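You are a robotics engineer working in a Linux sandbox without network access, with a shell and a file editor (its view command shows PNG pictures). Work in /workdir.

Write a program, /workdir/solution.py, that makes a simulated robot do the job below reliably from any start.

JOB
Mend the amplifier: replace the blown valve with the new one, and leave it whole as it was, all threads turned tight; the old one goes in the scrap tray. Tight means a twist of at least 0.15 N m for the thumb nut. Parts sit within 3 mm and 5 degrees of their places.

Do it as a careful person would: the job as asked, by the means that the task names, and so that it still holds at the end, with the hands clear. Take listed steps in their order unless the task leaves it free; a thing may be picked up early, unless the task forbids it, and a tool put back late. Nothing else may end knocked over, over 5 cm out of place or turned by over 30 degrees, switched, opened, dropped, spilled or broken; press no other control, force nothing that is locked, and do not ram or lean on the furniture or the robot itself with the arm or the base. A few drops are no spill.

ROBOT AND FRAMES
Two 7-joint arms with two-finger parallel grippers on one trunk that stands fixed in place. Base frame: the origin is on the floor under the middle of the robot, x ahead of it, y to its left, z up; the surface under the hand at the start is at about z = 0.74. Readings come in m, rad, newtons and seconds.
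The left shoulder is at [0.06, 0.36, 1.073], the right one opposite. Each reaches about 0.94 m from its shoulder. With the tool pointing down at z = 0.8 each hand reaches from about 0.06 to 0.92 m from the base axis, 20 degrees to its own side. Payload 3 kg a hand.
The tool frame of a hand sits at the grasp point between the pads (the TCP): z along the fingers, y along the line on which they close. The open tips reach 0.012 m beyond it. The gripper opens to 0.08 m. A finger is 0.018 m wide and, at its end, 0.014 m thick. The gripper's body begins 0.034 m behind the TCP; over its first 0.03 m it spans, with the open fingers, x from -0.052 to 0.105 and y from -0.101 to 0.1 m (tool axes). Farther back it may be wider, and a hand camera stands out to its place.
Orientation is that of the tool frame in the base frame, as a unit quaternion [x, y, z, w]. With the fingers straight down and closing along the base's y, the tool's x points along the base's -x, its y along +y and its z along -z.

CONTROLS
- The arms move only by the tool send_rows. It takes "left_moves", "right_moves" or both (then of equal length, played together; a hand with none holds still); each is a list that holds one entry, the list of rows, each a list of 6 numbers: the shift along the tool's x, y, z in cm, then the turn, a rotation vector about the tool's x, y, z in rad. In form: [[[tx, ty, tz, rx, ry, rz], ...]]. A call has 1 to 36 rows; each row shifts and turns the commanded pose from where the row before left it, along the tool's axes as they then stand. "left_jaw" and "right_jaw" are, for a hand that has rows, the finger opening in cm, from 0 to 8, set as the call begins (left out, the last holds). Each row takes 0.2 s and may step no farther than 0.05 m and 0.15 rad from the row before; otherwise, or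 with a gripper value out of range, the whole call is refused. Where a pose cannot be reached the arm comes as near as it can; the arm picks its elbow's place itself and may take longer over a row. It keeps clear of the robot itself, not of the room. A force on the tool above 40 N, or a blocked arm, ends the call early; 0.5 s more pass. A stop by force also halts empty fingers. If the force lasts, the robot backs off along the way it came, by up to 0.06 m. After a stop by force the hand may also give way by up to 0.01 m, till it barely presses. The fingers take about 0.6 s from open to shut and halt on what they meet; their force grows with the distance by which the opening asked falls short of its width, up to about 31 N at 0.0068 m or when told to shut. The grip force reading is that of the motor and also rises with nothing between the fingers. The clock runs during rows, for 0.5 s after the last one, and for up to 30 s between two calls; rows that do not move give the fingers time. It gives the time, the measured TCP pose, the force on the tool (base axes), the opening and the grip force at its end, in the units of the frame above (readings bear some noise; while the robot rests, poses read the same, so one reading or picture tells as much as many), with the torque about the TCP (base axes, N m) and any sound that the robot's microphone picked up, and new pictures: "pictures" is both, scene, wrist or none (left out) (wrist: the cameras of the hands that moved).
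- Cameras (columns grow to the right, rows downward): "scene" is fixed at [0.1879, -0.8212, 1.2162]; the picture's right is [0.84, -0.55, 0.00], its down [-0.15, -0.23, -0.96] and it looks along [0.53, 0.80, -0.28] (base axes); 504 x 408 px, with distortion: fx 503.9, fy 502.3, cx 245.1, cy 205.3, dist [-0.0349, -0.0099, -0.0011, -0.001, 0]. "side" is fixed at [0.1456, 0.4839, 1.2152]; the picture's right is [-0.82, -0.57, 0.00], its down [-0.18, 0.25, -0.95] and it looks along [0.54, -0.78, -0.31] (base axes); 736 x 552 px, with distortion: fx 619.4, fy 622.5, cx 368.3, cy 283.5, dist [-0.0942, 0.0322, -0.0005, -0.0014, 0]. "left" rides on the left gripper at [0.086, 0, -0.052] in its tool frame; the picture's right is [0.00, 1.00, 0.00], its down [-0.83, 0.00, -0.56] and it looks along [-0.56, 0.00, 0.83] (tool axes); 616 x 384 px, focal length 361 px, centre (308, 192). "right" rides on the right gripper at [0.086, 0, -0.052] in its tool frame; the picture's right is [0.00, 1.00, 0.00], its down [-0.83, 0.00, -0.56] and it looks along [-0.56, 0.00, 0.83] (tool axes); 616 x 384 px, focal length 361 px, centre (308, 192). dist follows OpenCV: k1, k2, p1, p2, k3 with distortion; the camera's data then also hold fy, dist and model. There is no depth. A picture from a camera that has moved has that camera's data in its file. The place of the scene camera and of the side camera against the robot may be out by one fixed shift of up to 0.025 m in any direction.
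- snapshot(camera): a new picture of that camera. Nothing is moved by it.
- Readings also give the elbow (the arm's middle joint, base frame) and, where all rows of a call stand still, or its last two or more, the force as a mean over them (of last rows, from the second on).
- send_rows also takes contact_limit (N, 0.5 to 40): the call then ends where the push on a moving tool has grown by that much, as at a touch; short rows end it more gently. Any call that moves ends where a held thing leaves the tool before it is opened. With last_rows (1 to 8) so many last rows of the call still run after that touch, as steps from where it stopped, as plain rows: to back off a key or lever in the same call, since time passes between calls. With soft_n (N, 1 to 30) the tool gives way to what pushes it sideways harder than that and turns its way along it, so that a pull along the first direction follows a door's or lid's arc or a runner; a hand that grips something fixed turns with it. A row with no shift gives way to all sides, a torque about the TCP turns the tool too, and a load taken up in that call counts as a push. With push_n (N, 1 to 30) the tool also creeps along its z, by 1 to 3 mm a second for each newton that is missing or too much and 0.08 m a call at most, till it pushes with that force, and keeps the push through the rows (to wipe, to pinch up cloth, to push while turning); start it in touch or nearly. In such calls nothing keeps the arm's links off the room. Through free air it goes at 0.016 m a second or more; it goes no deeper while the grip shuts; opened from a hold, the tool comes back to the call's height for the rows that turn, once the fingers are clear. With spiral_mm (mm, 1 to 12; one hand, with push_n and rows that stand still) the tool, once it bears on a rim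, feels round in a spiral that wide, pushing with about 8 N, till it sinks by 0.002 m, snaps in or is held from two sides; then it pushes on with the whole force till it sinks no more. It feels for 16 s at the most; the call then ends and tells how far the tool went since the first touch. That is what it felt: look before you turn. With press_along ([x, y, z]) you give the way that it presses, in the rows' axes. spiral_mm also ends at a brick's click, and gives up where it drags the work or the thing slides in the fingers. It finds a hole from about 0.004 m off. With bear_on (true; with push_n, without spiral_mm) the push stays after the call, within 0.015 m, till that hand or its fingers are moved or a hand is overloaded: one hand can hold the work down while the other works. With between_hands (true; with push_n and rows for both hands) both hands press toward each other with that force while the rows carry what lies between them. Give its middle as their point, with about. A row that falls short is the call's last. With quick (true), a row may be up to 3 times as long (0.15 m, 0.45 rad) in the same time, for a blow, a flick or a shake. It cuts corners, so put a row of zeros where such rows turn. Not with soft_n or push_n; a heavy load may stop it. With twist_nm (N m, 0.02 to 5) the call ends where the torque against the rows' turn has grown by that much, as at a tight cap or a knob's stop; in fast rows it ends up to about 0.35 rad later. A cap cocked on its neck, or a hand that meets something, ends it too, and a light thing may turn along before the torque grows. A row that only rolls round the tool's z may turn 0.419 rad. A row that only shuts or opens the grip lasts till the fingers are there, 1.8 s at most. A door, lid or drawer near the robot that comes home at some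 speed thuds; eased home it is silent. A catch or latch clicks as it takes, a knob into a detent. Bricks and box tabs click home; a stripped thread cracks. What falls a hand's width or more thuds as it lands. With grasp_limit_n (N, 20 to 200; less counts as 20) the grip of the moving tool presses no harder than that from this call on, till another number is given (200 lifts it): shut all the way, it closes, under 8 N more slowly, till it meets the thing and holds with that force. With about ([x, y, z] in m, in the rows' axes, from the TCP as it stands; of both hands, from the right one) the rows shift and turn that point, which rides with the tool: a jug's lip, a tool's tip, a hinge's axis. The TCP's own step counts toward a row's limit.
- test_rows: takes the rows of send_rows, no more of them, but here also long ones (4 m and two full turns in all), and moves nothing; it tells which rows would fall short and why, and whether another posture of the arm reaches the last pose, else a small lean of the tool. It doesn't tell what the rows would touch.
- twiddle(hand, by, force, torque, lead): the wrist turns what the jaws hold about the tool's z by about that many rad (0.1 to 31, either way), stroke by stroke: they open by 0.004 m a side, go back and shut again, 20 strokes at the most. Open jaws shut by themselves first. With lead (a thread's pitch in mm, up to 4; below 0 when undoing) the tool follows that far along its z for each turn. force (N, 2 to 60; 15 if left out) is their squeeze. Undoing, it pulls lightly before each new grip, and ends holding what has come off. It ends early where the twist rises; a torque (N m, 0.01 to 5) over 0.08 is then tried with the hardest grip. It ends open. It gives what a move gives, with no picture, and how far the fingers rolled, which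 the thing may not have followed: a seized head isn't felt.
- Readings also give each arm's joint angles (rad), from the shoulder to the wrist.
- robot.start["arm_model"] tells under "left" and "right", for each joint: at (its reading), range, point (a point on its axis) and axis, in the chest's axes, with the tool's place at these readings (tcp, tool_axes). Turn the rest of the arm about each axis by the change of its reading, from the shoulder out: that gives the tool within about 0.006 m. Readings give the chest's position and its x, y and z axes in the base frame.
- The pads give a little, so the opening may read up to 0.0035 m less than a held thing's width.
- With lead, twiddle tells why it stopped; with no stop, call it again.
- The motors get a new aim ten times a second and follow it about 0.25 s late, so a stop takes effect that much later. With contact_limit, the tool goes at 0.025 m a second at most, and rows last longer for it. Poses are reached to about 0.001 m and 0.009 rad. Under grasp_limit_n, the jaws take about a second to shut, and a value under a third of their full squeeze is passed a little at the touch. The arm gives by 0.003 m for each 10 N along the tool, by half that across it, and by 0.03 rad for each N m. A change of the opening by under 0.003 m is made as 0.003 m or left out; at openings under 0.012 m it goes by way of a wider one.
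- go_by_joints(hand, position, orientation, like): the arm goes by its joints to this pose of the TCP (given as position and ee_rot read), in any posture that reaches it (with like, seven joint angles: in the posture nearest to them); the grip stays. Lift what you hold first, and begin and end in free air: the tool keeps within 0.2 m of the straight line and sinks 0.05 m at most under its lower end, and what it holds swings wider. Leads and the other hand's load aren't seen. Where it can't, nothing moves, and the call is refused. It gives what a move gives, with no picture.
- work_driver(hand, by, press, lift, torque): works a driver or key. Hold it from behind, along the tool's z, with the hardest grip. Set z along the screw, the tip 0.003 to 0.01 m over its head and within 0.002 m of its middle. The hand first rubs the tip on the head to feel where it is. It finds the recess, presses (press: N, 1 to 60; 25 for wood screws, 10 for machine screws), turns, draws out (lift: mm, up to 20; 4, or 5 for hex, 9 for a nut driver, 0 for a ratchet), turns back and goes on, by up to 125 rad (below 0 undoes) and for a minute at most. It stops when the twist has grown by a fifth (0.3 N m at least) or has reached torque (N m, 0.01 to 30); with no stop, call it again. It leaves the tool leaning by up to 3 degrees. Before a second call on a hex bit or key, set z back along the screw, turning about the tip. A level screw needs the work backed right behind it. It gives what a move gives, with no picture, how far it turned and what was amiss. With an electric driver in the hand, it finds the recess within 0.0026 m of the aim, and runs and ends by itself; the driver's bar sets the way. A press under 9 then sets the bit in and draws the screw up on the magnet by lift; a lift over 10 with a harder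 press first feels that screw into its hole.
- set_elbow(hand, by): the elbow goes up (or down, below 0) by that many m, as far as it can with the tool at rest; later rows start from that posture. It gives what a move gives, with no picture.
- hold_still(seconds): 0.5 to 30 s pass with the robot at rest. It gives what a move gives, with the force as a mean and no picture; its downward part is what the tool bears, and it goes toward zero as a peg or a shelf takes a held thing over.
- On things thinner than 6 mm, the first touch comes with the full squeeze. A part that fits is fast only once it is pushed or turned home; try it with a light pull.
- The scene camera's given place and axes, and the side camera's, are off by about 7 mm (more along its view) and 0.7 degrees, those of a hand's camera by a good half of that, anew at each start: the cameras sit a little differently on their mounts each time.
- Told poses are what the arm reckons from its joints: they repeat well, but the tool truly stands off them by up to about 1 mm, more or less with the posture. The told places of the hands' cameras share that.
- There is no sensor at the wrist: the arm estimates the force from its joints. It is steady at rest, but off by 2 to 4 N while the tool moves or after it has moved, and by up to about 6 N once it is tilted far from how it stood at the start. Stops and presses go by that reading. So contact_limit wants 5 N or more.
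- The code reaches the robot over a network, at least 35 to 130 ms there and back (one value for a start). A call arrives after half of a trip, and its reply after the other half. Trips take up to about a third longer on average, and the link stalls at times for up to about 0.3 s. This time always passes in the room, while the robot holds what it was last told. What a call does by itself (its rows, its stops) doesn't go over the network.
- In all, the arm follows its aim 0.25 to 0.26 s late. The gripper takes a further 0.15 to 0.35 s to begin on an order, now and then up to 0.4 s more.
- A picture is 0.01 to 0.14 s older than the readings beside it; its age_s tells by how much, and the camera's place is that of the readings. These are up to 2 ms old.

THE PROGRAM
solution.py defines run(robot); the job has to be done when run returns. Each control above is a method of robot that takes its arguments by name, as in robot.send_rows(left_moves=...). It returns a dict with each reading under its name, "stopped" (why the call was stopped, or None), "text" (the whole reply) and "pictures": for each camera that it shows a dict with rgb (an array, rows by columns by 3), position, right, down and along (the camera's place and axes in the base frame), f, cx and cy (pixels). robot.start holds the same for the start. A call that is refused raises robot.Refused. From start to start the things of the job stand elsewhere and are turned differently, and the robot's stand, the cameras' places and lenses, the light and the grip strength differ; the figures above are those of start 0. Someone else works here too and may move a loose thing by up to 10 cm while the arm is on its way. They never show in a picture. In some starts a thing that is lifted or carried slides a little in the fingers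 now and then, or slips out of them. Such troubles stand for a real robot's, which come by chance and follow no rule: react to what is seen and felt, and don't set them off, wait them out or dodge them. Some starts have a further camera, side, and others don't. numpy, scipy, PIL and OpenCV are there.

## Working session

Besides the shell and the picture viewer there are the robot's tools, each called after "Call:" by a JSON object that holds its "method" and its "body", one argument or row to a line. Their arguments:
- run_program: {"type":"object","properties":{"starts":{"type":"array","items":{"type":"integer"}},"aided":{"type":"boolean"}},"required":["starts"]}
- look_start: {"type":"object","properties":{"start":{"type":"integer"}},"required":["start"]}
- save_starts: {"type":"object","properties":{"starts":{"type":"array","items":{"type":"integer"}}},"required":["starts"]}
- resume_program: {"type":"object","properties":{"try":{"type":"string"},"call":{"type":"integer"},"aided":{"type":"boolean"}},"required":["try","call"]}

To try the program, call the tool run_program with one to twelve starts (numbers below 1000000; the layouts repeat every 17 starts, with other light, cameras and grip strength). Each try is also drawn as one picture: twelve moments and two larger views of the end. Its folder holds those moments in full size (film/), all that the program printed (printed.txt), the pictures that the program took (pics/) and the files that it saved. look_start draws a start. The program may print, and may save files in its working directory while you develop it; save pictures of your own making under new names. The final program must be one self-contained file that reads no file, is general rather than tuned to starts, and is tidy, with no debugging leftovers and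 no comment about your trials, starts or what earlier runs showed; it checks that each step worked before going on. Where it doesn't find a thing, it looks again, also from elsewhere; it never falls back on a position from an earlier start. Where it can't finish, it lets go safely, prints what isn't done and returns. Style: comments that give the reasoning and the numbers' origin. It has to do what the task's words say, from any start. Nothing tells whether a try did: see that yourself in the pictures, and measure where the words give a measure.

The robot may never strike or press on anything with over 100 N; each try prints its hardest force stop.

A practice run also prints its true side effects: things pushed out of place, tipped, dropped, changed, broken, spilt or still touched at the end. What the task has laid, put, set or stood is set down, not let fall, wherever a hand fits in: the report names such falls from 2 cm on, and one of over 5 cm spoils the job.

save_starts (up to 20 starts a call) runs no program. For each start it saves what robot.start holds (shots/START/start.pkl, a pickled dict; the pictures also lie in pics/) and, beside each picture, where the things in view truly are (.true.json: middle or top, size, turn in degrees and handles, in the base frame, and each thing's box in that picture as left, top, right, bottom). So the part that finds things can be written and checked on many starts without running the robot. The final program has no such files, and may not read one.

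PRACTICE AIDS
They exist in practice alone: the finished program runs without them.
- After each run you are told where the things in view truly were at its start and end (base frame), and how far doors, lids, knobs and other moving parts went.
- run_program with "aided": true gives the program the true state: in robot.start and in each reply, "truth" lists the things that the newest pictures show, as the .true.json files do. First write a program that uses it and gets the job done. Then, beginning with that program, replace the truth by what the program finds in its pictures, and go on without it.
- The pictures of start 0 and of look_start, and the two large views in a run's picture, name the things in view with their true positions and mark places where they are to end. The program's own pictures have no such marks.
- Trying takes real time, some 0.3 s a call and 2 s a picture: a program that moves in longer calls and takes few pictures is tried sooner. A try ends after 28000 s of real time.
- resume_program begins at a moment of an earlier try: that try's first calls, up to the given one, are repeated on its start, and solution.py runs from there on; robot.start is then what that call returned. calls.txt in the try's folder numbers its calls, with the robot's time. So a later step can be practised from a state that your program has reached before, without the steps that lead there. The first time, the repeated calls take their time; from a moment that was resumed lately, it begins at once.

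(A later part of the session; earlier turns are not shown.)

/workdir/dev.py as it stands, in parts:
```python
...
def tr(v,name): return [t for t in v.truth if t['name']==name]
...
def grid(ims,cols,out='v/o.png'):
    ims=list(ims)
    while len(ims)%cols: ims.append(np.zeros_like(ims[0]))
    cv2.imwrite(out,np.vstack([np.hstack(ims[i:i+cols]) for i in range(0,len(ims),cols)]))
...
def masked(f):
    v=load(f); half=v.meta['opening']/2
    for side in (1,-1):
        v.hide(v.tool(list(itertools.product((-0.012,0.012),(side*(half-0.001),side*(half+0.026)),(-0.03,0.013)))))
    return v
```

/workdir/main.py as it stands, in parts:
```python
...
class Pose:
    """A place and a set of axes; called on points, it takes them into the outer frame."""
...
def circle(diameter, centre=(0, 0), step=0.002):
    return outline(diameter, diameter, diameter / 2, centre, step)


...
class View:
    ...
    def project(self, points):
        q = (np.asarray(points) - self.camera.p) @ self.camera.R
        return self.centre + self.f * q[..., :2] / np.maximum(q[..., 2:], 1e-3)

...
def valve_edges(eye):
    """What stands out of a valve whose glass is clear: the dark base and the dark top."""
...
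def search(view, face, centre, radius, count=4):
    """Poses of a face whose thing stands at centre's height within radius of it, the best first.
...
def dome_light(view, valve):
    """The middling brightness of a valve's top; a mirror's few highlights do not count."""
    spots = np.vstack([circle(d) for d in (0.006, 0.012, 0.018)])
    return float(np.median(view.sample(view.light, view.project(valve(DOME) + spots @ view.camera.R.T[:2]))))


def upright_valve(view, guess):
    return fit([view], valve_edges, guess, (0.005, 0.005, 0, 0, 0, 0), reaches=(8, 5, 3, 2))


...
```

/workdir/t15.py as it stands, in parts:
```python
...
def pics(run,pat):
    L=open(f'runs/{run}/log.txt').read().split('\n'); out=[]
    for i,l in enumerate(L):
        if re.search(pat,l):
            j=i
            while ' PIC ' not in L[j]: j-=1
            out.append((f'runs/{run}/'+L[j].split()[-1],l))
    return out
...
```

```bash
cd /workdir; sed -n 900,1462p main.py
```

```text
                    part.spot = self.free_spot(part)
                plans.append({part: part.spot for part in self.parts if part.spot})
        if not plans:
            raise Trouble("there is no room on the bench for the parts")
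        for part, spot in max(plans, key=lambda plan: sum(spot.merit for spot in plan.values())).items():
            part.spot = spot

    def carry(self, hand, goal):
        """Take a load to a pose by a way that stays over the bench, so that a slip cannot end on the floor."""
        def over_bench(a, b):
            return self.inland[self.cells(np.linspace(a[:2], b[:2], 20))].min() > 0.04

        start, via = hand.aim.p, None
        if not over_bench(start, goal.p):
            corners = sorted(zip(self.X[::4, ::4].flat, self.Y[::4, ::4].flat), key=lambda p: apart(start, p) + apart(p, goal.p))
            via = next((p for p in corners[:400] if over_bench(start, p) and over_bench(p, goal.p)), None)
        hand.travel(goal, via=via)

    def prepare(self):
        self.survey()
        near, far = sorted(self.hands, key=lambda hand: hand.distance(self.amp.p))
        self.calibrate(near)
        self.amp = near.amp
        for part in self.parts:
            if part.seated:
                part.pose = self.amp @ part.seat
        if min(far.distance(part.pose.p) for part in self.cage_nuts) < REACH:
            with contextlib.suppress(Trouble):  # the nearer hand may well do it alone
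                self.calibrate(far)
        self.map_bench()
        self.plan_spots()

    # -- finding a part

    def sight(self, view, part, radius):
        """The part's pose in a picture, within radius of where it was, or None."""
        was = part.pose
        if part is self.spare and was.p[2] < BENCH + 0.03:
            found = [Pose(pose.p, was.R) for pose in search_spare(view, was.p, radius)]
        elif not part.face:
            found = [f for f in [upright_valve(view, was)] if f.support > 0.4]
        else:
            found = [f for f in search(view, part.face, was.p, radius) if not self.is_other_nut(part, f)]
            if part.face.period:  # a half turn looks the same
                found = [f.turned(wrap(f.yaw - was.yaw, PI) + was.yaw - f.yaw) for f in found]
                # From close by too little of a large thing shows for the search, but enough for its edges.
                found += [f for f in [fit([view], part.face.edges, was, (0.002, 0.002, 0, 0, 0, 0.02), reaches=(8, 5, 3, 2))]
                          if f.support > 0.4]
        return found[0] if found else None

    def is_other_nut(self, part, pose):
        return part in self.nuts and any(n is not part and apart(pose.p, n.pose.p) < 0.015 for n in self.nuts)

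    def watch(self, hand, target, yaw, distance, slant=None):
        """A picture of the target from this far, or from as much farther as keeps the gripper clear."""
        points = np.vstack([self.obstacles(), self.clutter])
        slant = slant or (0.36 if hand.load else 0.59)  # a load covers the picture's middle
        while clearance(watching(target, yaw, distance, slant), 0.08, points) < 0.02:
            distance += 0.02
        hand.travel(watching(target, yaw, distance, slant), jaw=None if hand.load else 0.08)
        return hand.look()

    def views(self, hand, target, yaw, stands):
        """Pictures from those of the stands (a swing round the target, a distance) that are in reach."""
        for swing, *stand in stands:
            try:
                yield self.watch(hand, target, yaw + swing, *stand)
            except Slipped:
                raise
            except Trouble:
                continue

    def locate(self, hand, part, yaw):
        """Look where the part was; failing that from higher up, and then from other sides."""
        stands = (0, 0.33), (0, 0.4), (1.2, 0.4), (-1.2, 0.4), (0, 0.45)
        for view, radius in zip(self.views(hand, part.pose(part.top * UP), yaw, stands), (0.04, 0.16, 0.2, 0.2, 0.3)):
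            found = self.sight(view, part, radius)
            if found:
                part.pose = found
                return
        part.lost = part is not self.tray
        raise Trouble(f"the {part.name} is not to be found")

    def find_fallen(self, hand, part):
        """Find a part that has slipped, at whatever height it came to rest, from three sides."""
        was, target = part.pose, at(part.pose.p, BENCH + 0.05)
        for distance, radius in ((0.33, 0.08), (0.42, 0.25)):
            views = list(self.views(hand, target, hand.easy_yaw(target), [(a, distance) for a in (0, 0.9, -0.9)]))
            guesses = []
            for z in np.arange(BENCH, was.p[2] + 0.005, 0.008):
                if part.face:
                    guesses += [pose for view in views for pose in search(view, part.face, at(was.p, z), radius, 2)]
                elif views:
                    guesses.append(Pose(at(was.p, z)))
            edges = part.face.edges if part.face else part.edges
            found = [fit(views, edges, guess, (0.005, 0.005, 0.005, 0.05, 0.05, 0.05), reaches=(8, 5, 3, 2))
                     for guess in guesses]
            found = [f for f in found if f.support > 0.55 and not self.is_other_nut(part, f)]
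            if found:
                pose = max(found, key=lambda f: f.support)
                period = part.face.period if part.face else 0
                # Three views give the height to 2 mm; what it may lie on gives it exactly.
                floors = BENCH + np.array([0, TRAY_FLOOR, CHASSIS_TOP, CAGE_TOP, part.seat.p[2]])
                floor = floors[abs(floors - pose.p[2]).argmin()]
                z = floor if abs(floor - pose.p[2]) < 0.003 else pose.p[2]
                part.pose = Pose(at(pose.p, z), rz(was.yaw + (wrap(pose.yaw - was.yaw, period) if period else 0)))
                part.lost = False
                return
        raise Trouble(f"the {part.name} fell and is not to be found")

    # -- taking and putting

    def take(self, part, goal):
        """Get a part into a hand that reaches its goal, from wherever it is by now; gives that hand."""
        if self.active.load:
            return self.active
        hand = self.use(self.nearest(part.pose.p, goal.p))
        if not part.seated:
            self.fetch(hand, part, goal)
        elif part in self.nuts:
            self.unscrew(hand, part)
        else:
            self.take_off_seat(hand, part)
        return hand

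    def fetch(self, hand, part, goal):
        """Pick up a loose part, in a grip that also suits its goal."""
        if part.lost:
            self.find_fallen(hand, part)
        for _ in range(3):
            self.locate(hand, part, part.pose.yaw + self.grip_yaw(hand, part, part.pose))
            if part is self.spare:
                self.read_mark(hand, part)
            yaw = self.grip_yaw(hand, part, part.pose, part.pose.turned(PI / 2) if part in self.nuts else goal)
            hand.travel(part.pose @ tool((0, 0, part.top + 0.04), yaw), jaw=part.jaw)
            found = self.sight(hand.look(), part, 0.012)
            if found:  # or else it has been moved meanwhile
                part.pose = found
                if self.close_on(hand, part, yaw) and (part not in self.nuts or self.grip_across(hand, part, yaw + PI / 2)):
                    return self.lift(hand, part)
        part.lost = True
        raise Trouble(f"could not pick up the {part.name}")

    def grip_across(self, hand, part, yaw):
        """Take the nut anew from the side: the pads centre it to 0.3 mm, a picture along them only to 1.5 mm."""
        if self.grip_room(part.pose @ tool((0, 0, part.grip), yaw), part, self.obstacles(part)) < 0.004:
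            return True
        self.release(hand, part, part.pose)
        hand.travel(part.pose @ tool((0, 0, part.top + 0.04), yaw))
        return self.close_on(hand, part, yaw)

    def take_off_seat(self, hand, part):
        part.pose = Pose(hand.amp(part.seat.p), part.pose.R)
        yaw = self.grip_yaw(hand, part, part.pose)
        hand.travel(part.pose @ tool((0, 0, part.top + 0.04), yaw), jaw=part.jaw)
        if not self.close_on(hand, part, yaw):
            raise Trouble(f"could not take hold of the {part.name}")
        self.lift(hand, part)

    def close_on(self, hand, part, yaw):
        """From just above the part: go down, shut the fingers, and tell whether they hold it."""
        grip = part.pose @ tool((0, 0, part.grip), yaw)
        hand.move(grip.level(hand.aim.p[2]), jaw=part.jaw, exact=True)
        if hand.lower(grip, step=0.008, limit=8) < 0.003 and abs(hand.grip(0) - part.width) < 0.003:
            part.pose = Pose(hand.pose(hand.pose.inv()(part.pose.p) * [1, 0, 1]), part.pose.R)  # drawn to the pads' middle
            return True
        hand.grip(part.jaw)
        hand.move(hand.aim.raised(0.05), 0.015)
        return False

    def lift(self, hand, part):
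        """Note how the part sits in the fingers, and raise it: slowly while it is on a stud or in a hole."""
        view, stood, seated, z = hand.look(), part.pose, part.seated, hand.pose.p[2]
        # One picture cannot tell a shift along the pads from one in height: a nut's height is the less sure.
        play = (0, 0, 0.002, 0, 0, 0) if part in self.nuts else (0.003, 0.001, 0, 0, 0, 0.02)
        part.held = hand.pose.inv() @ fit([view], part.edges, hand.pose, play, hand.pose.inv() @ stood, (12, 6, 3, 2))
        part.first_held, part.first_seen = part.held, self.seen_in_hand(view, hand, part)
        hand.load, part.pose, part.seated = part, None, False
        hand.send(hand.line(hand.aim, hand.aim.raised(0.014), 0.002))
        if hand.pose.p[2] - z < 0.008:
            hand.send(hand.line(hand.aim, hand.aim.level(z), 0.002))
            self.release(hand, part, stood, seated)
            raise Trouble(f"the {part.name} does not come up")
        hand.move(hand.aim.level(z + part.clear), 0.015)

    @staticmethod
    def seen_in_hand(view, hand, part, starts=((0, 0),)):
        """A part slides downward and tips about the pads; one picture could not tell more motions apart."""
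        fits = [fit([view], part.edges, hand.pose.nudged(np.array([0, 0, z, 0, pitch, 0])),
                    (0.0002, 0.0005, 0.004, 0.01, 0.08, 0.01), part.held, (6, 3, 2)) for z, pitch in starts]
        best = max(fits, key=lambda pose: pose.support)
        pose = hand.pose.inv() @ best
        pose.support = best.support
        return pose

    def check_hold(self, hand, part):
        """Look how the part sits by now, and tell whether that is as before; the model's own errors cancel out."""
        view, before = hand.look(past_load=False), part.held
        seen = self.seen_in_hand(view, hand, part)
        if seen.support < 0.85 * part.first_seen.support:
            seen = self.seen_in_hand(view, hand, part, itertools.product(0.002 * np.arange(-1, 6), 0.1 * np.arange(-2, 3)))
        part.held = seen @ part.first_seen.inv() @ part.first_held
        return seen.support > 0.5 * part.first_seen.support and np.linalg.norm(part.held.p - before.p) < 0.002

    @staticmethod
    def release(hand, part, pose, seated=False):
        hand.load, part.pose, part.seated = None, pose, seated
        hand.grip(part.jaw)
        hand.move(hand.aim.raised(0.045), 0.015)

    def put_aside(self, part):
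        self.set_down(self.take(part, part.spot), part)

    def set_down(self, hand, part):
        """Stand the held part on its spot, and see that it stands there."""
        yaw = part.spot.yaw + self.grip_yaw(hand, part, part.spot)
        spot = part.spot.turned(yaw - (part.spot @ part.held.inv()).yaw)
        self.carry(hand, (spot @ part.held.inv()).raised(0.03))
        self.check_hold(hand, part)
        goal = spot @ part.held.inv()
        hand.move(goal.raised(0.018), 0.01)
        if hand.lower(goal, 0.008) > 0.01:
            self.bare &= self.distances(spot(part.solid)) > 0.02
            part.spot = self.free_spot(part)
            raise Trouble(f"something lies where the {part.name} was to wait")
        self.release(hand, part, spot)
        if not self.sight(hand.look(), part, 0.012):
            self.locate(hand, part, yaw)

    def bring_over_seat(self, hand, part, height):
        """Hold the part this high over its seat; gives the tool's pose with the part seated."""
        seat = hand.amp @ part.seat
        if part in self.nuts:
            seat = seat.turned(hand.easy_yaw(seat.p) - (seat @ part.held.inv()).yaw)
        self.carry(hand, (seat @ part.held.inv()).raised(max(height + 0.01, part.clear)))
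        self.check_hold(hand, part)
        goal = seat @ part.held.inv()
        if part.clear > height + 0.02:
            hand.move(goal.raised(part.clear))
            if hand.lower(goal.raised(height + 0.004), step=0.01, limit=8) > 0.01:
                raise Trouble(f"the {part.name} meets something on its way down")
            self.check_hold(hand, part)
            goal = seat @ part.held.inv()
        hand.move(goal.raised(height), 0.01, exact=True)
        return goal

    def put_back(self, part):
        """The retainer or the cage, over its studs and down to its seat."""
        hand = self.take(part, self.amp @ part.seat)
        for _ in range(2):
            goal = self.bring_over_seat(hand, part, 0.014)
            high = hand.lower(goal, 0.005)
            if high > 0.003:  # it rests on the tip of a stud
                hand.push(6, spiral_mm=3)
                high = hand.lower(Pose(at(hand.aim.p, goal.p[2]), hand.aim.R), 0.005)
            if high < 0.003:
                return self.release(hand, part, hand.amp @ part.seat, seated=True)
            hand.move(hand.aim.raised(0.015), 0.005)
        raise Trouble(f"the {part.name} does not go down onto its seat")

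    # -- threads

    def straddle(self, hand, part):
        """Bring the open fingers round a nut on its stud."""
        part.pose = (hand.amp @ part.seat).raised(part.risen)
        grip = tool(part.pose(NUT.height * UP), hand.easy_yaw(part.pose.p))
        hand.travel(grip.raised(0.045), jaw=part.jaw, exact=True)
        if not self.sight(hand.look(), part, 0.01):
            raise Trouble(f"the {part.name} is not on its stud")
        if hand.lower(grip, step=0.008, limit=8) > 0.003:
            raise Trouble(f"the fingers do not get round the {part.name}")

    @staticmethod
    def regrip(hand, part, way):
        """Open, wind the wrist back for a stroke that does up (way 1) or undoes (-1), and shut."""
        hand.grip(0.037)
        top = hand.amp(part.seat.p) + (part.risen + NUT.height) * UP
        hand.send(hand.line(hand.aim, tool(top, hand.aim.yaw), 0.005), free=True)
        # The left arm's last joint counts the other way round.
        wind = -hand.side * (WRIST_MIDDLE - hand.read("joint angles")[6]) - way * STROKE / 2
        hand.send(hand.rolls(wind) or [[0] * 6], free=True)
        if abs(hand.grip(0) - part.width) > 0.003:
            raise Trouble(f"the {part.name} is not between the fingers")

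    @staticmethod
    def stroke(hand, part, way):
        """Turn the gripped nut and follow it along its thread."""
        risen = np.clip(part.risen - way * STROKE / (2 * PI) * PITCH, 0, THREAD + 0.0005)
        half = hand.rolls(way * STROKE / 2)
        if hand.send(half + [[0, 0, 100 * (part.risen - risen), 0, 0, 0]] + half)["stopped"]:
            raise Trouble(f"the hand met something while it turned the {part.name}")
        part.risen = risen

    @staticmethod
    def comes_away(hand):
        """Pull by 3 mm, which is 10 N on a thing that is fast."""
        z = hand.pose.p[2]
        hand.shift(0.003)
        if hand.pose.p[2] - z < 0.0013:
            hand.shift(-0.003)
            return False
        hand.shift(0.002)
        if hand.pose.p[2] - z > 0.003:
            return True
        hand.shift(-0.005)
        return False

    def unscrew(self, hand, part):
        self.straddle(hand, part)
        for _ in range(16):  # twice what the thread takes
            self.regrip(hand, part, -1)
            self.stroke(hand, part, -1)
            if part.risen > 0.7 * THREAD and self.comes_away(hand):
                part.pose, part.seated = Pose(at(part.pose.p, hand.pose.p[2] - NUT.height)), False
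                return self.lift(hand, part)
        raise Trouble(f"the {part.name} does not come off")

    def start_thread(self, hand, part):
        """Drop the nut over its stud's plain tip, and turn it till a pull does not lift it."""
        for _ in range(2):
            goal = self.bring_over_seat(hand, part, 0.014).raised(THREAD)
            high = hand.lower(goal, 0.003, step=0.001)
            if high > 0.002:  # it stands on the stud's tip
                hand.push(6, spiral_mm=3)
                high = hand.pose.p[2] - goal.p[2]
            if abs(high) < 0.002:
                break
            hand.move(hand.aim.raised(0.012), 0.005)
        else:
            raise Trouble(f"the {part.name} does not go onto its stud")
        if not self.check_hold(hand, part):
            raise Trouble(f"the stud has pushed the {part.name} aside")
        hand.load, part.pose = None, (hand.amp @ part.seat).raised(THREAD)
        for _ in range(4):
            part.risen = THREAD
            self.regrip(hand, part, 1)
            hand.shift(-0.0015)  # some 5 N, to make the thread catch
            self.stroke(hand, part, 1)
            hand.shift(0.0015)
            if not self.comes_away(hand):
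                part.seated = True
                return
            hand.shift(-0.005)
        raise Trouble(f"the thread of the {part.name} does not catch")

    def do_up(self, part):
        seat = self.amp @ part.seat
        if part.seated:
            hand = self.use(self.nearest(seat.p))
            self.straddle(hand, part)
        else:
            hand = self.take(part, seat)
            self.start_thread(hand, part)
        for _ in range(5):
            # The rest of the thread and one stroke more: on the seated nut the pads slide at about
            # 0.23 N m, so that stroke leaves it tight and cannot strip it.
            for _ in range(1 + math.ceil(part.risen / PITCH * 2 * PI / STROKE)):
                self.regrip(hand, part, 1)
                self.stroke(hand, part, 1)
            hand.grip(0.037)
            hand.move(tool(hand.amp(part.seat(NUT.height * UP)), hand.easy_yaw(seat.p)))
            reply = hand.call("twiddle", hand=hand.name, by=2, force=15, torque=0.2, lead=1000 * PITCH)
            hand.aim = hand.pose
            if "twist" in (reply["stopped"] or ""):
                return self.release(hand, part, seat, seated=True)
        raise Trouble(f"the {part.name} does not get tight")

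    # -- valves

    def pick_blown(self):
        """The leaflet says that the valve with the white top is the blown one."""
        hand = self.use(self.nearest(self.amp.p))
        stands = (0, 0.2), (0.5, 0.2), (-0.5, 0.2)
        for view in self.views(hand, hand.amp((0, 0, VALVE_SEAT + DOME[2])), hand.amp.yaw, stands):
            light = [dome_light(view, hand.amp @ part.seat) for part in (self.old, self.good)]
            if max(light) > 1.6 * min(light):
                if light[1] > light[0]:
                    self.old.seat, self.good.seat = self.good.seat, self.old.seat
                self.old.pose, self.good.pose = hand.amp @ self.old.seat, hand.amp @ self.good.seat
                self.spare.seat = self.old.seat
                return
        raise Trouble("neither valve has a whiter top than the other")

    def laying_poses(self, hand, part):
        """Tool poses that have a valve aslant with its foot on the tray's floor, the best first.

        The gripper is too thick to lay it flat. At 48 degrees it still clears the rim by 6 mm,
        and the valve's middle, 32 mm from its base's edge, is only 18 mm above where it will lie.
        """
        tray, points, lean = self.tray.pose, np.vstack([self.obstacles(self.tray), self.clutter]), math.radians(48)
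        middle = tray((0, 0, TRAY_FLOOR + 0.032 * math.cos(lean) + BASE_R * math.sin(lean)))
        outward = hand.bearing(tray.p)
        poses = []
        for swing in np.radians(np.arange(0, 360, 15)):
            way = tray.yaw + swing
            pose = tool((0, 0, 0), way + PI, lean)
            pose.p = middle + rz(way) @ [0.012, 0, 0] - pose(part.held((0, 0, 0.046)))  # it settles backward
            room = min(0.062 - 0.032 * abs(math.cos(swing)), 0.052 - 0.032 * abs(math.sin(swing))) - BASE_R
            gap = clearance(pose, part.jaw, points)
            if gap > 0.005:
                poses.append((min(gap, 0.025) + room - 0.012 * abs(wrap(way - outward)), pose))
        return [pose for _, pose in sorted(poses, key=lambda x: -x[0])]

    def scrap_old(self):
        if not self.active.load:
            self.locate(self.use(self.nearest(self.tray.pose.p)), self.tray, 0)
        self.lay_in_tray(self.take(self.old, self.tray.pose), self.old)

    def lay_in_tray(self, hand, part):
        self.check_hold(hand, part)
        self.locate(hand, self.tray, hand.easy_yaw(self.tray.pose.p) - 1.5 * hand.side)
        allowed = 0.008
        for pose in self.laying_poses(hand, part):
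            upright, above = tool(at(pose.p, BENCH + 0.3), pose.yaw), pose.raised(0.14)
            hand.travel(upright)
            if not hand.in_reach(hand.line(hand.aim, above, 0.045) + hand.line(above, pose, 0.045)):
                continue
            hand.move(above)
            hand.lower(pose.raised(0.09), step=0.01, limit=8)
            there = self.sight(hand.look(), self.tray, 0.012)
            if there:
                hand.lower(pose.raised(0.015), step=0.01, limit=8)
            down = there and hand.lower(pose, 0.01) < allowed
            if down:
                hand.load = None
                hand.grip(part.jaw)
            hand.move(above, 0.025)
            hand.move(upright)
            if down:
                return
            if not there:
                raise Trouble("the tray has been moved")
            allowed = min(allowed + 0.006, 0.02)
        raise Trouble(f"the {part.name} does not get down to the tray's floor")

    def check_tray(self):
        """A valve that lies in the tray hides over a quarter of its red floor."""
        hand = self.use(self.nearest(self.tray.pose.p))
        self.locate(hand, self.tray, hand.easy_yaw(self.tray.pose.p))
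        view = hand.look()
        self.cover = 1 - view.sample(red(view), view.project(self.tray.pose(block(0.1, 0.08, 0) + TRAY_FLOOR * UP))).mean()
        if self.cover < 0.12:
            self.doubts.append("the blown valve is not to be seen in the tray")

    def read_mark(self, hand, part):
        """Give the valve's pose the yaw of its mark, read at last from straight in front of it."""
        base, yaw = part.pose((0, 0, 0.025)), hand.amp.yaw
        for _ in range(3):
            for view in self.views(hand, base, yaw, [(swing, 0.22) for swing in (0, 1.3, -1.3, 2.6, -2.6)]):
                pose = upright_valve(view, part.pose)
                mark = mark_yaw(view, pose) if pose.support > 0.4 else None
                if mark is not None:
                    break
            else:
                break
            part.pose, yaw = Pose(pose.p, rz(mark)), mark
            if abs(wrap(mark - hand.aim.yaw)) < 0.35:
                return
        raise Trouble(f"the mark of the {part.name} is not to be seen")

    def push_home(self, hand):
        """Push harder step by step till the pins snap in, or at last hold against a pull."""
        if any("snap" in hand.push(force)["text"] for force in (12, 18, 24, 30)):
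            hand.push(1, 1.0)
            return True
        reply = hand.send(hand.line(hand.aim, hand.aim.raised(-0.014), 0.002), contact_limit=34)
        hand.push(1, 2.0)
        return "snap" in reply["text"] or not self.comes_away(hand)

    def plug_in(self, hand, part):
        for _ in range(2):
            goal = self.bring_over_seat(hand, part, 0.02)
            high = hand.lower(goal, 0.002)
            if high > 0.005:  # the spigot stands on the socket
                hand.push(8, spiral_mm=4)
                high = hand.pose.p[2] - goal.p[2]
            if high < 0.005 and self.push_home(hand):
                return self.release(hand, part, hand.amp @ part.seat, seated=True)
            hand.move(hand.aim.level(goal.p[2] + 0.022), 0.004)
        raise Trouble(f"the {part.name} does not go home")

    def fit_spare(self):
        """The key lets the valve in up to 12 degrees askew; 5 are allowed, so over 3 it is set anew."""
        part = self.spare
        for allowed in np.radians([3, 3, 5]):
            if not part.seated or abs(wrap(part.pose.yaw - self.amp.yaw)) > allowed:
                self.plug_in(self.take(part, self.amp @ part.seat), part)
            self.read_mark(self.active, part)
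            if abs(wrap(part.pose.yaw - self.amp.yaw)) < allowed:
                return
        raise Trouble(f"the mark of the {part.name} does not face the front")

    # -- all of it

    def steps(self):
        return [("find the parts", self.prepare),
                *((f"take off the {part.name}", functools.partial(self.put_aside, part))
                  for part in (*self.cage_nuts, self.cage, self.retainer_nut, self.retainer)),
                ("tell which valve is blown", self.pick_blown),
                ("lay the blown valve in the tray", self.scrap_old),
                ("see that it lies there", self.check_tray),
                ("fit the new valve", self.fit_spare),
                ("put the retainer back", functools.partial(self.put_back, self.retainer)),
                ("do up the retainer's nut", functools.partial(self.do_up, self.retainer_nut)),
                ("put the cage back", functools.partial(self.put_back, self.cage)),
                *((f"do up the {part.name}", functools.partial(self.do_up, part)) for part in self.cage_nuts)]

    def back_off(self):
        """Get the working hand out of whatever it was at."""
        hand = self.active
        hand.aim = hand.pose
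        if not hand.load:
            hand.grip(min(max(hand.read("opening") + 0.015, 0.04), 0.08))
        hand.send(hand.line(hand.aim, hand.aim.raised(0.05), 0.01), free=True)
        return hand

    def attempt(self, step):
        """A step goes on from the state that it finds, so after a mishap it is just taken up again."""
        mishap = None
        for _ in range(TRIES):
            try:
                if mishap:
                    hand = self.back_off()
                    if not isinstance(mishap, Slipped):
                        if hand.load and hand.load.spot:  # a fresh grip may help, and the view is freed
                            self.set_down(hand, hand.load)
                        self.follow_amp(hand)
                return step()
            except self.failures as failure:
                mishap = failure
        raise mishap

    def let_go_safely(self):
        """Put down what is still held: on its spot, or a valve in the tray, where it cannot roll away."""
        hand = self.back_off()
        if hand.load:
            with contextlib.suppress(*self.failures):
                (self.set_down if hand.load.spot else self.lay_in_tray)(hand, hand.load)
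        if hand.load:  # failing that, on whatever is below
            hand.lower(hand.aim.level(BENCH), step=0.01, limit=8)
            self.release(hand, hand.load, hand.pose @ hand.load.held)

    def stand_clear(self):
        for hand in self.hands:
            hand.travel(hand.rest)


def run(robot):
    job = Job(robot)
    steps = job.steps()
    try:
        while steps:
            job.attempt(steps[0][1])
            del steps[0]
        print("The new valve is in, and the amplifier is closed and tight.")
    except job.failures as failure:
        print(f"Stopped: {failure}. Not done: {'; '.join(name for name, _ in steps)}.")
        with contextlib.suppress(*job.failures):
            job.let_go_safely()
    for doubt in job.doubts:
        print(f"Not done: {doubt}.")
    with contextlib.suppress(*job.failures):
        job.stand_clear()
```

```bash
cd /workdir; cat wrap.py; cat dev.py; cat t15.py; cat ed.py; cat lg.sh rep.sh
```

```text
"""dev only: logs calls, saves pictures and truth"""
import sys,pickle,traceback,inspect,time,math
import numpy as np, cv2
import main
class Proxy:
    def __init__(s,robot):
        s.r=robot; s.start=robot.start; s.Refused=robot.Refused; s.n=0; s.log=open('log.txt','w',buffering=1); s.job=None; s.truth=[]; s.t=0; s.calls=0; s.q=None
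    def where(s):
        out=[]; f=sys._getframe(2)
        while f:
            if f.f_code.co_filename.endswith('main.py') and f.f_code.co_name not in('call','send','run','<lambda>','<genexpr>'): out.append(f.f_code.co_name)
            f=f.f_back
        return '>'.join(out[::-1])
    def __getattr__(s,name):
        def f(**kw):
            s.calls+=1; w=s.where()
            try: rep=getattr(s.r,name)(**kw)
            except s.Refused as x: print(f'#{s.calls} REFUSED',w,name,x,kw.get('position'),file=s.log); raise
            if name=='test_rows':
                if 'every row' not in rep['text']: print(f'#{s.calls} REACH',w,rep['text'][:200],file=s.log)
                return rep
            s.t=rep.get('t',s.t)
            if name=='snapshot':
                cam=kw['camera']; p=dict(rep['pictures'][cam]); s.truth=rep.get('truth') or []
                p['png']=cv2.imencode('.png',p.pop('rgb'))[1]; p['truth']=s.truth; p['where']=w; p['t']=s.t; p['call']=s.calls
                if cam in('left','right'):
                    h=[h for h in s.job.hands if h.name==cam][0]
                    p.update(tcp=h.pose.p,R=h.pose.R,opening=h.read('opening'),hand=cam,mount=h.mount,load=h.load and h.load.name,held=h.load and (h.load.held.p,h.load.held.R),amp=h.amp and (h.amp.p,h.amp.R))
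                fn=f"p{s.n:03d}_{cam}_{'-'.join(w.split('>')[:-1][-2:])}.pkl"; s.n+=1
                pickle.dump(p,open(fn,'wb')); print(f'#{s.calls} t={s.t:.0f} PIC {fn}',file=s.log)
                return rep
            h=kw.get('hand') or ('left' if 'left_moves' in kw else 'right'); g=lambda k:rep.get(f'{h}_{k}')
            P=main.Pose(g('position'),main.Rotation.from_quat(g('ee_rot')).as_matrix())
            ex=' | '.join(l for l in rep['text'].split('\n') if not l.startswith(('left','right','chest','t:','stops so')))
            ex=ex.replace("the force on the tool changed by as much as was asked; the commanded pose now lies on the row's line, as far along as the tool got",'touch')
            o=' '.join(f"{k.split('_')[-1] if 'jaw' in k else k}={round(v,2) if isinstance(v,float) else v}" for k,v in kw.items() if not k.endswith('moves') and k!='hand')
            print(f"#{s.calls} t={s.t:.0f} {h[0]} {w} {o or ''} p={g('position')} yaw={P.yaw:.3f} q7={g('joint angles')[6]:.2f} q={','.join(f'{x:.1f}' for x in g('joint angles')[:6])} el={g('elbow')[2]:.2f} F={g('ft_force')} Tz={g('torque')[2]} o={g('opening')} g={g('finger_force')} {ex[:300]}",file=s.log)
            if 'do_up' in w and (name=='twiddle' or w.endswith('stroke')):
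                T=[t for t in rep.get('truth') or [] if t['name']=='thumb nut']
                if T: t=min(T,key=lambda t:np.linalg.norm(t['centre']-P.p)); print('    NUT',t['centre'],t['yaw'],t['tilt'],file=s.log)
            hh=[x for x in s.job.hands if x.name==h][0]; part=hh.load
            T=[t for t in rep.get('truth') or [] if part and t['name']==kind(part)]
            if T:
                t=min(T,key=lambda t:np.linalg.norm(t['centre']-P.p)); q=P.inv()(np.array(t['centre']))*1e3; tilt=t['tilt']-math.degrees(P.tilt)
                if s.q is None or s.q[0] is not part.first_held: s.q=(part.first_held,q,tilt)
                elif np.linalg.norm(q-s.q[1])>2.2 or abs(tilt-s.q[2])>2.5:
                    print(f'    SLID {part.name} #{s.calls} {w[-40:]} z={P.p[2]:.3f} d={(q-s.q[1]).round(1).tolist()} tilt {s.q[2]:.0f}->{tilt:.0f} o={g("opening")}',file=s.log); s.q=(part.first_held,q,tilt)
            return rep
        return f
KIND={'nut':'thumb nut','cage':'valve cage','retainer':'valve retainer','blown valve':'blown valve','new valve':'valve','scrap tray':'scrap tray'}
def kind(part): return KIND['nut' if part.name.endswith('nut') else part.name]
def compare(px,part,pose):
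    hz={'thumb nut':.007,'valve cage':.0745,'valve retainer':.004,'valve':.046,'blown valve':.046,'scrap tray':.0175}[kind(part)]
    c=pose((0,0,hz)); T=[t for t in px.truth if t['name']==kind(part)]
    out=f'{part.name} at {c.round(4).tolist()} yaw {math.degrees(pose.yaw):.1f} tilt {math.degrees(pose.tilt):.1f}'
    if T:
        t=min(T,key=lambda t:np.linalg.norm(t['centre']-c)); out+=f" ERR {((c-t['centre'])*1e3).round(1).tolist()} yaw {main.wrap(math.degrees(pose.yaw)-t['yaw']-90,360):.1f} truetilt {t['tilt']}"
    return out
def attach(px):
    J=main.Job; say=lambda *a:print('   ',*a,file=px.log)
    def after(name,fn):
        if not hasattr(J,name): return
        raw=J.__dict__[name]; st=isinstance(raw,staticmethod); old=raw.__func__ if st else raw
        def new(*a,**k):
            r=old(*a,**k)
            try: fn(r,*(a if st else a[1:]),**k)
            except Exception: traceback.print_exc(file=px.log)
            return r
        setattr(J,name,staticmethod(new) if st else new)
    init=J.__init__
    def newinit(s,robot): px.job=s; init(s,robot)
    J.__init__=newinit
    after('sight',lambda r,view,part,*a,**k:say('SIGHT',compare(px,part,r) if r else f'{part.name} none; truth '+str([(t['centre'],t['tilt']) for t in px.truth if t['name']==kind(part)])))
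    def held(tag):
        def f(r,hand,part,*a,**k):
            d=part.held@part.first_held.inv()
            say(tag,r,compare(px,part,hand.pose@part.held),f'sup0 {part.first_seen.support:.2f} slid',(d.p*1e3).round(1).tolist(),np.degrees(main.Pose().turn_to(d)).round(1).tolist())
        return f
    sih=J.__dict__['seen_in_hand'].__func__
    def newsih(view,hand,part,*a):
        r=sih(view,hand,part,*a)
        if not hand.load: say('HOLD',compare(px,part,hand.pose@part.held),f'sup0 {r.support:.2f}')
        return r
    J.seen_in_hand=staticmethod(newsih)
    after('check_tray',lambda r:say('NOTE cover',round(float(px.job.cover),2),[(t['centre'],t['tilt']) for t in px.truth if t['name'] in('blown valve','scrap tray')]))
    after('see_panel',lambda r,hand:say('PANEL',r and (((hand.amp.inv()@r).p*1e3).round(1).tolist(),round(math.degrees(r.yaw-hand.amp.yaw),2),round(float(r.support),2),round(float(r.score),2))))
    after('check_hold',held('CHECK'))
    after('find_fallen',lambda r,hand,part:say('FALLEN',compare(px,part,part.pose)))
    after('read_mark',lambda r,hand,part:say('MARK',compare(px,part,part.pose)))
    after('calibrate',lambda r,hand:say('CAL',hand.name,(hand.mount*1e3).round(1).tolist(),hand.amp.p.round(4).tolist(),round(math.degrees(hand.amp.yaw),2),[t['centre'] for t in px.truth if t['name']=='valve cage']))
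    after('free_spot',lambda r,part,*a:say('SPOT',part.name,r.p.round(3).tolist(),round(r.yaw,2)))
    oldinit=main.Trouble.__init__
    def tinit(s,*a): oldinit(s,*a); say('TROUBLE',*a)
    main.Trouble.__init__=tinit
def run(robot):
    px=Proxy(robot); attach(px); t0=time.process_time()
    try: main.run(px)
    except Exception: traceback.print_exc(file=px.log); print(traceback.format_exc()[-300:])
    print(f'cpu {time.process_time()-t0:.0f}',file=px.log)
    try:
        for c in('scene',): px.snapshot(camera=c)
    except Exception: pass
import pickle,glob,cv2,numpy as np
from main import *
import main
def load(f,mount=None):
    p=pickle.load(open(f,'rb'))
    if 'png' in p: p['rgb']=cv2.imdecode(p['png'],1)
    v=View(p,p.get('mount',np.zeros(6)) if mount is None else mount); v.truth=p.get('truth') or []; v.name=f; v.meta=p
    v.tool=Pose(p['tcp'],np.array(p['R'])) if 'R' in p and 'tcp' in p else None
    return v
def tr(v,name): return [t for t in v.truth if t['name']==name]
def crop(v,pose,edges,size=240,pad=12,text='',gamma=0.7):
    P,T=edges(pose.inv()(v.camera.p)); m=v.project(pose(P)); uv,n,w,seen=nearest_edges(v,pose(P),T@pose.R.T,2); e=((m-uv)*n).sum(1)
    ok=(m[:,0]>0)&(m[:,0]<616)&(m[:,1]>0)&(m[:,1]<384)
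    if not ok.any(): return np.zeros((size,size,3),np.uint8)
    c=(m[ok].min(0)+m[ok].max(0))/2; r=(m[ok].max(0)-m[ok].min(0)).max()/2+pad; k=size/2/r
    M=np.array([[k,0,size/2-k*c[0]],[0,k,size/2-k*c[1]]])
    im=cv2.warpAffine((255*(v.rgb/255)**gamma).astype(np.uint8)[:,:,::-1],M,(size,size),flags=cv2.INTER_CUBIC).copy()
    for q,ww,ee in zip(m,w,e):
        cv2.circle(im,tuple(np.round(np.clip(M@[*q,1],-1e4,1e4)).astype(int)),1,(0,255,0) if ww>0.3 and abs(ee)<1.2 else (0,0,255),-1)
    cv2.putText(im,text,(2,12),0,0.42,(255,255,0),1)
    return im
def grid(ims,cols,out='v/o.png'):
    ims=list(ims)
    while len(ims)%cols: ims.append(np.zeros_like(ims[0]))
    cv2.imwrite(out,np.vstack([np.hstack(ims[i:i+cols]) for i in range(0,len(ims),cols)]))
np.set_printoptions(precision=2,suppress=True,linewidth=200)
def masked(f):
    v=load(f); half=v.meta['opening']/2
    for side in (1,-1):
        v.hide(v.tool(list(itertools.product((-0.012,0.012),(side*(half-0.001),side*(half+0.026)),(-0.03,0.013)))))
    return v
from t9 import *
import sys,re
def pics(run,pat):
    L=open(f'runs/{run}/log.txt').read().split('\n'); out=[]
    for i,l in enumerate(L):
        if re.search(pat,l):
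            j=i
            while ' PIC ' not in L[j]: j-=1
            out.append((f'runs/{run}/'+L[j].split()[-1],l))
    return out
if __name__=='__main__':
  ims=[]
  for run,pat in (('026_start1','(HOLD|CHECK).*right cage nut'),('026_start11',"(HOLD|CHECK).*retainer's nut")):
    for f,l in pics(run,pat)[:5]:
        v=load(f); print(f[-34:],re.sub(r' at .*?ERR',' ERR',l)[:110])
        im=(255*(v.rgb/255)**0.8).astype(np.uint8)[274:,238:378,::-1]; ims.append(cv2.resize(im,None,fx=2,fy=2,interpolation=cv2.INTER_CUBIC))
  grid(ims,5)
class Ed:
    def __init__(s,f='main.py'): s.f=f; s.s=open(f).read()
    def rep(s,a,b,n=1):
        assert s.s.count(a)==n,(a,s.s.count(a)); s.s=s.s.replace(a,b)
    def between(s,a,b,new):
        "replace from the start of a up to (not including) b"
        assert s.s.count(a)==1,(a,s.s.count(a)); i=s.s.index(a); j=s.s.index(b,i+len(a)); s.s=s.s[:i]+new+s.s[j:]
    def save(s): compile(s.s,s.f,'exec'); open(s.f,'w').write(s.s)
#!/bin/bash
# lg.sh RUN_START from to [width]
awk -v a=$2 -v b=$3 '/^#/{n=substr($1,2)+0} n>=a&&n<=b' runs/$1/log.txt | sed -E 's/attempt>//; s/ (el=|Tz=|q=)[^ ]*//g; s/; the commanded.*//; s/ \(the readings.*//' | cut -c1-${4:-230}
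#!/bin/bash
# rep.sh RUN : troubles of each start
for d in $(ls -d runs/$1_start* | sort -V); do echo "== ${d#runs/} $(grep -c '^#' $d/log.txt) calls"; grep -E "^    (TROUBLE|SLID|FALLEN|NOTE)|none;|REFUSED|CHECK False|passed its limit|crack|Error|heard: (thud|[^sp])" $d/log.txt | sed -E 's/ (yaw=|q7=|q=|el=|Tz=|g=)[^ ]*//g; s/; the commanded.*//; s/ \(the readings.*//' | cut -c1-${2:-210} | head -${3:-14}; done
```

```bash
cd /workdir; ls runs/026_start4 | head -30; grep -n -E "SIGHT|MARK|TROUBLE|FALLEN" runs/026_start4/log.txt | tail -50 | cut -c1-220
```

```text
calls.txt
film
film.png
log.txt
p000_left_prepare-survey.pkl
p001_left_prepare-survey.pkl
p002_right_prepare-survey.pkl
p003_right_prepare-survey.pkl
p004_right_calibrate-sight.pkl
p005_right_calibrate-sight.pkl
p006_right_calibrate-sight.pkl
p007_right_calibrate-sight.pkl
p008_right_calibrate-sight.pkl
p009_right_calibrate-sight.pkl
p010_right_calibrate-sight.pkl
p011_right_calibrate-sight.pkl
p012_right_calibrate-sight.pkl
p013_right_calibrate-sight.pkl
p014_right_calibrate-sight.pkl
p015_right_calibrate-sight.pkl
p016_right_views-watch.pkl
p017_right_views-watch.pkl
p018_right_unscrew-straddle.pkl
p019_right_unscrew-lift.pkl
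p020_right_set_down-check_hold.pkl
p021_right_put_aside-set_down.pkl
p022_right_unscrew-straddle.pkl
p023_right_unscrew-lift.pkl
p024_right_set_down-check_hold.pkl
p025_right_put_aside-set_down.pkl
427:    SIGHT new valve at [0.5901, -0.2706, 0.794] yaw 62.1 tilt 0.0 ERR [1.1, 1.4, 0.0] yaw 90.1 truetilt 0
451:    MARK new valve at [0.5907, -0.2712, 0.794] yaw -28.1 tilt 0.0 ERR [1.7, 0.8, 0.0] yaw -0.1 truetilt 0
458:    SIGHT new valve none; truth [([0.706, -0.15, 0.837], 0), ([0.589, -0.272, 0.794], 0)]
463:    SIGHT new valve at [0.5901, -0.2707, 0.794] yaw -28.1 tilt 0.0 ERR [1.1, 1.3, 0.0] yaw -0.1 truetilt 0
475:    MARK new valve at [0.5908, -0.2711, 0.794] yaw -24.3 tilt 0.0 ERR [1.8, 0.9, 0.0] yaw 3.7 truetilt 0
482:    SIGHT new valve none; truth [([0.706, -0.15, 0.837], 0), ([0.589, -0.272, 0.794], 0)]
487:    SIGHT new valve at [0.5898, -0.2706, 0.794] yaw -24.3 tilt 0.0 ERR [0.8, 1.4, 0.0] yaw 3.7 truetilt 0
517:    TROUBLE the mark of the new valve is not to be seen
535:    SIGHT new valve at [0.5898, -0.2706, 0.794] yaw -24.3 tilt 0.0 ERR [0.8, 1.4, 0.0] yaw 3.7 truetilt 0
547:    MARK new valve at [0.5902, -0.2711, 0.794] yaw -26.5 tilt 0.0 ERR [1.2, 0.9, 0.0] yaw 1.5 truetilt 0
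554:    SIGHT new valve none; truth [([0.706, -0.15, 0.837], 0), ([0.589, -0.272, 0.794], 0)]
559:    SIGHT new valve at [0.5902, -0.2705, 0.794] yaw -26.5 tilt 0.0 ERR [1.2, 1.5, 0.0] yaw 1.5 truetilt 0
571:    MARK new valve at [0.5908, -0.2713, 0.794] yaw -25.5 tilt 0.0 ERR [1.8, 0.7, 0.0] yaw 2.5 truetilt 0
578:    SIGHT new valve none; truth [([0.706, -0.15, 0.837], 0), ([0.589, -0.272, 0.794], 0)]
583:    SIGHT new valve at [0.5899, -0.2707, 0.794] yaw -25.5 tilt 0.0 ERR [0.9, 1.3, 0.0] yaw 2.5 truetilt 0
607:    MARK new valve at [0.5906, -0.2714, 0.794] yaw -24.6 tilt 0.0 ERR [1.6, 0.6, 0.0] yaw 3.4 truetilt 0
614:    SIGHT new valve none; truth [([0.706, -0.15, 0.837], 0), ([0.589, -0.272, 0.794], 0)]
615:    TROUBLE could not pick up the new valve
639:    FALLEN new valve at [0.5892, -0.2708, 0.7949] yaw -24.6 tilt 0.0 ERR [0.2, 1.2, 0.9] yaw 3.4 truetilt 0
643:    SIGHT new valve at [0.5899, -0.2705, 0.794] yaw -24.6 tilt 0.0 ERR [0.9, 1.5, 0.0] yaw 3.4 truetilt 0
667:    MARK new valve at [0.5906, -0.2711, 0.794] yaw -26.7 tilt 0.0 ERR [1.6, 0.9, 0.0] yaw 1.3 truetilt 0
674:    SIGHT new valve none; truth [([0.706, -0.15, 0.837], 0), ([0.589, -0.272, 0.794], 0)]
679:    SIGHT new valve at [0.5898, -0.2706, 0.794] yaw -26.7 tilt 0.0 ERR [0.8, 1.4, 0.0] yaw 1.3 truetilt 0
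703:    MARK new valve at [0.591, -0.2712, 0.794] yaw -25.3 tilt 0.0 ERR [2.0, 0.8, 0.0] yaw 2.7 truetilt 0
710:    SIGHT new valve none; truth [([0.706, -0.15, 0.837], 0), ([0.589, -0.272, 0.794], 0)]
715:    SIGHT new valve at [0.5896, -0.2708, 0.794] yaw -25.3 tilt 0.0 ERR [0.6, 1.2, 0.0] yaw 2.7 truetilt 0
739:    MARK new valve at [0.5909, -0.2712, 0.794] yaw -25.7 tilt 0.0 ERR [1.9, 0.8, 0.0] yaw 2.3 truetilt 0
746:    SIGHT new valve none; truth [([0.706, -0.15, 0.837], 0), ([0.589, -0.272, 0.794], 0)]
747:    TROUBLE could not pick up the new valve
771:    FALLEN new valve at [0.5891, -0.2707, 0.7947] yaw -25.7 tilt 0.0 ERR [0.1, 1.3, 0.7] yaw 2.3 truetilt 0
775:    SIGHT new valve at [0.59, -0.2704, 0.794] yaw -25.7 tilt 0.0 ERR [1.0, 1.6, 0.0] yaw 2.3 truetilt 0
799:    MARK new valve at [0.5907, -0.2711, 0.794] yaw -26.5 tilt 0.0 ERR [1.7, 0.9, 0.0] yaw 1.5 truetilt 0
806:    SIGHT new valve none; truth [([0.706, -0.15, 0.837], 0), ([0.589, -0.272, 0.794], 0)]
811:    SIGHT new valve at [0.5898, -0.2704, 0.794] yaw -26.5 tilt 0.0 ERR [0.8, 1.6, 0.0] yaw 1.5 truetilt 0
835:    MARK new valve at [0.5907, -0.2712, 0.794] yaw -25.1 tilt 0.0 ERR [1.7, 0.8, 0.0] yaw 2.9 truetilt 0
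842:    SIGHT new valve none; truth [([0.706, -0.15, 0.837], 0), ([0.589, -0.272, 0.794], 0)]
847:    SIGHT new valve at [0.5898, -0.2706, 0.794] yaw -25.1 tilt 0.0 ERR [0.8, 1.4, 0.0] yaw 2.9 truetilt 0
877:    TROUBLE the mark of the new valve is not to be seen
895:    SIGHT new valve at [0.5896, -0.2708, 0.794] yaw -25.1 tilt 0.0 ERR [0.6, 1.2, 0.0] yaw 2.9 truetilt 0
943:    TROUBLE the mark of the new valve is not to be seen
961:    SIGHT new valve at [0.5898, -0.2706, 0.794] yaw -26.4 tilt 0.0 ERR [0.8, 1.4, 0.0] yaw 1.6 truetilt 0
985:    MARK new valve at [0.5905, -0.2712, 0.794] yaw -27.5 tilt 0.0 ERR [1.5, 0.8, 0.0] yaw 0.5 truetilt 0
992:    SIGHT new valve none; truth [([0.706, -0.15, 0.837], 0), ([0.589, -0.272, 0.794], 0)]
997:    SIGHT new valve at [0.5901, -0.2706, 0.794] yaw -27.5 tilt 0.0 ERR [1.1, 1.4, 0.0] yaw 0.5 truetilt 0
1009:    MARK new valve at [0.5907, -0.2712, 0.794] yaw -27.3 tilt 0.0 ERR [1.7, 0.8, 0.0] yaw 0.7 truetilt 0
1016:    SIGHT new valve none; truth [([0.706, -0.15, 0.837], 0), ([0.589, -0.272, 0.794], 0)]
1021:    SIGHT new valve at [0.5898, -0.2708, 0.794] yaw -27.3 tilt 0.0 ERR [0.8, 1.2, 0.0] yaw 0.7 truetilt 0
1045:    MARK new valve at [0.5905, -0.271, 0.794] yaw -26.5 tilt 0.0 ERR [1.5, 1.0, 0.0] yaw 1.5 truetilt 0
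1052:    SIGHT new valve none; truth [([0.706, -0.15, 0.837], 0), ([0.589, -0.272, 0.794], 0)]
1053:    TROUBLE could not pick up the new valve
```

```bash
cd /workdir; cat t9.py; cat > t16.py <<'EOF'
from t15 import *
ims=[]
L=pics('026_start4','SIGHT new valve none')[:2]+pics('026_start5','SIGHT new valve none')[:1]+pics('026_start13','SIGHT new valve none')[:1]
for f,l in L:
    v=masked(f); t=[t for t in tr(v,'valve') if t['centre'][2]<0.8][0]; c=at(t['centre'],SPARE_FOOT)
    H=search(v,HOLDER,at(c,BENCH),0.012,count=8)
    val=upright_valve(v,Pose(c))
    print(f,[(h.score,h.support) for h in H],val.support,dome_light(v,val))
    im=(v.rgb).astype(np.uint8)[:,:,::-1].copy()
    for q in v.project(val(valve_edges(val.inv()(v.camera.p))[0])): cv2.circle(im,tuple(np.round(q).astype(int)),1,(0,255,0),-1)
    ims.append(im)
grid(ims,2)
EOF
python3 t16.py
```

```text
from dev import *
def full(f):
    v=masked(f)
    if v.meta.get('load'):
        sol={'nut':block(.025,.025,.014),'cage':block(.066,.236,.125),'retainer':block(.034,.132,.008),'valve':block(.03,.03,.092)}[v.meta['load'].split()[-1]]
        v.hide((v.tool@Pose(*v.meta['held']))(sol))
    return v
if __name__=='__main__':
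  for s in (1,3,7):
    for f in sorted(glob.glob(f'runs/021_start{s}/*scrap_old-lay_in_tray*'))[:3]:
        v=full(f); t=tr(v,'scrap')[0]; T=Pose(at(t['top'],BENCH),rz(np.radians(t['yaw']+90)))
        out=[]
        for d in ((0,0),(0.02,0),(0,0.03),(-0.04,0.02)):
            G=Pose(T.p+[*d,0],T.R); p=fit([v],TRAY.edges,G,(0.003,0.003,0,0,0,0.03),reaches=(8,5,3,2)); out.append((round(float(p.support),2),round(apart(p.p,G.p)*1e3,1)))
        print(s,out)
  ims=[]
  for f in sorted(glob.glob('runs/021_start3/*see_panel*'))[:6]:
    v=full(f); im=(v.rgb*(0.5+0.5*v.usable[...,None])).astype(np.uint8)[:,:,::-1].copy(); 
    a=Pose(*v.meta['amp']); p=search_panel(v,a)
    if p:
        for q in v.project(p(panel_edges(0)[0])): cv2.circle(im,tuple(q.astype(int)),1,(0,255,0),-1)
    ims.append(im[:300,60:560])
  grid(ims,3)
runs/026_start4/p049_right_take-fetch.pkl [] 0.45965451327237217 43.258392333984375
runs/026_start4/p053_right_take-fetch.pkl [] 0.6427847428755327 44.82732009887695
runs/026_start5/p061_right_take-fetch.pkl [] 0.606281904740767 34.731807708740234
runs/026_start13/p056_right_take-fetch.pkl [] 0.475450272993608 48.308555603027344
```

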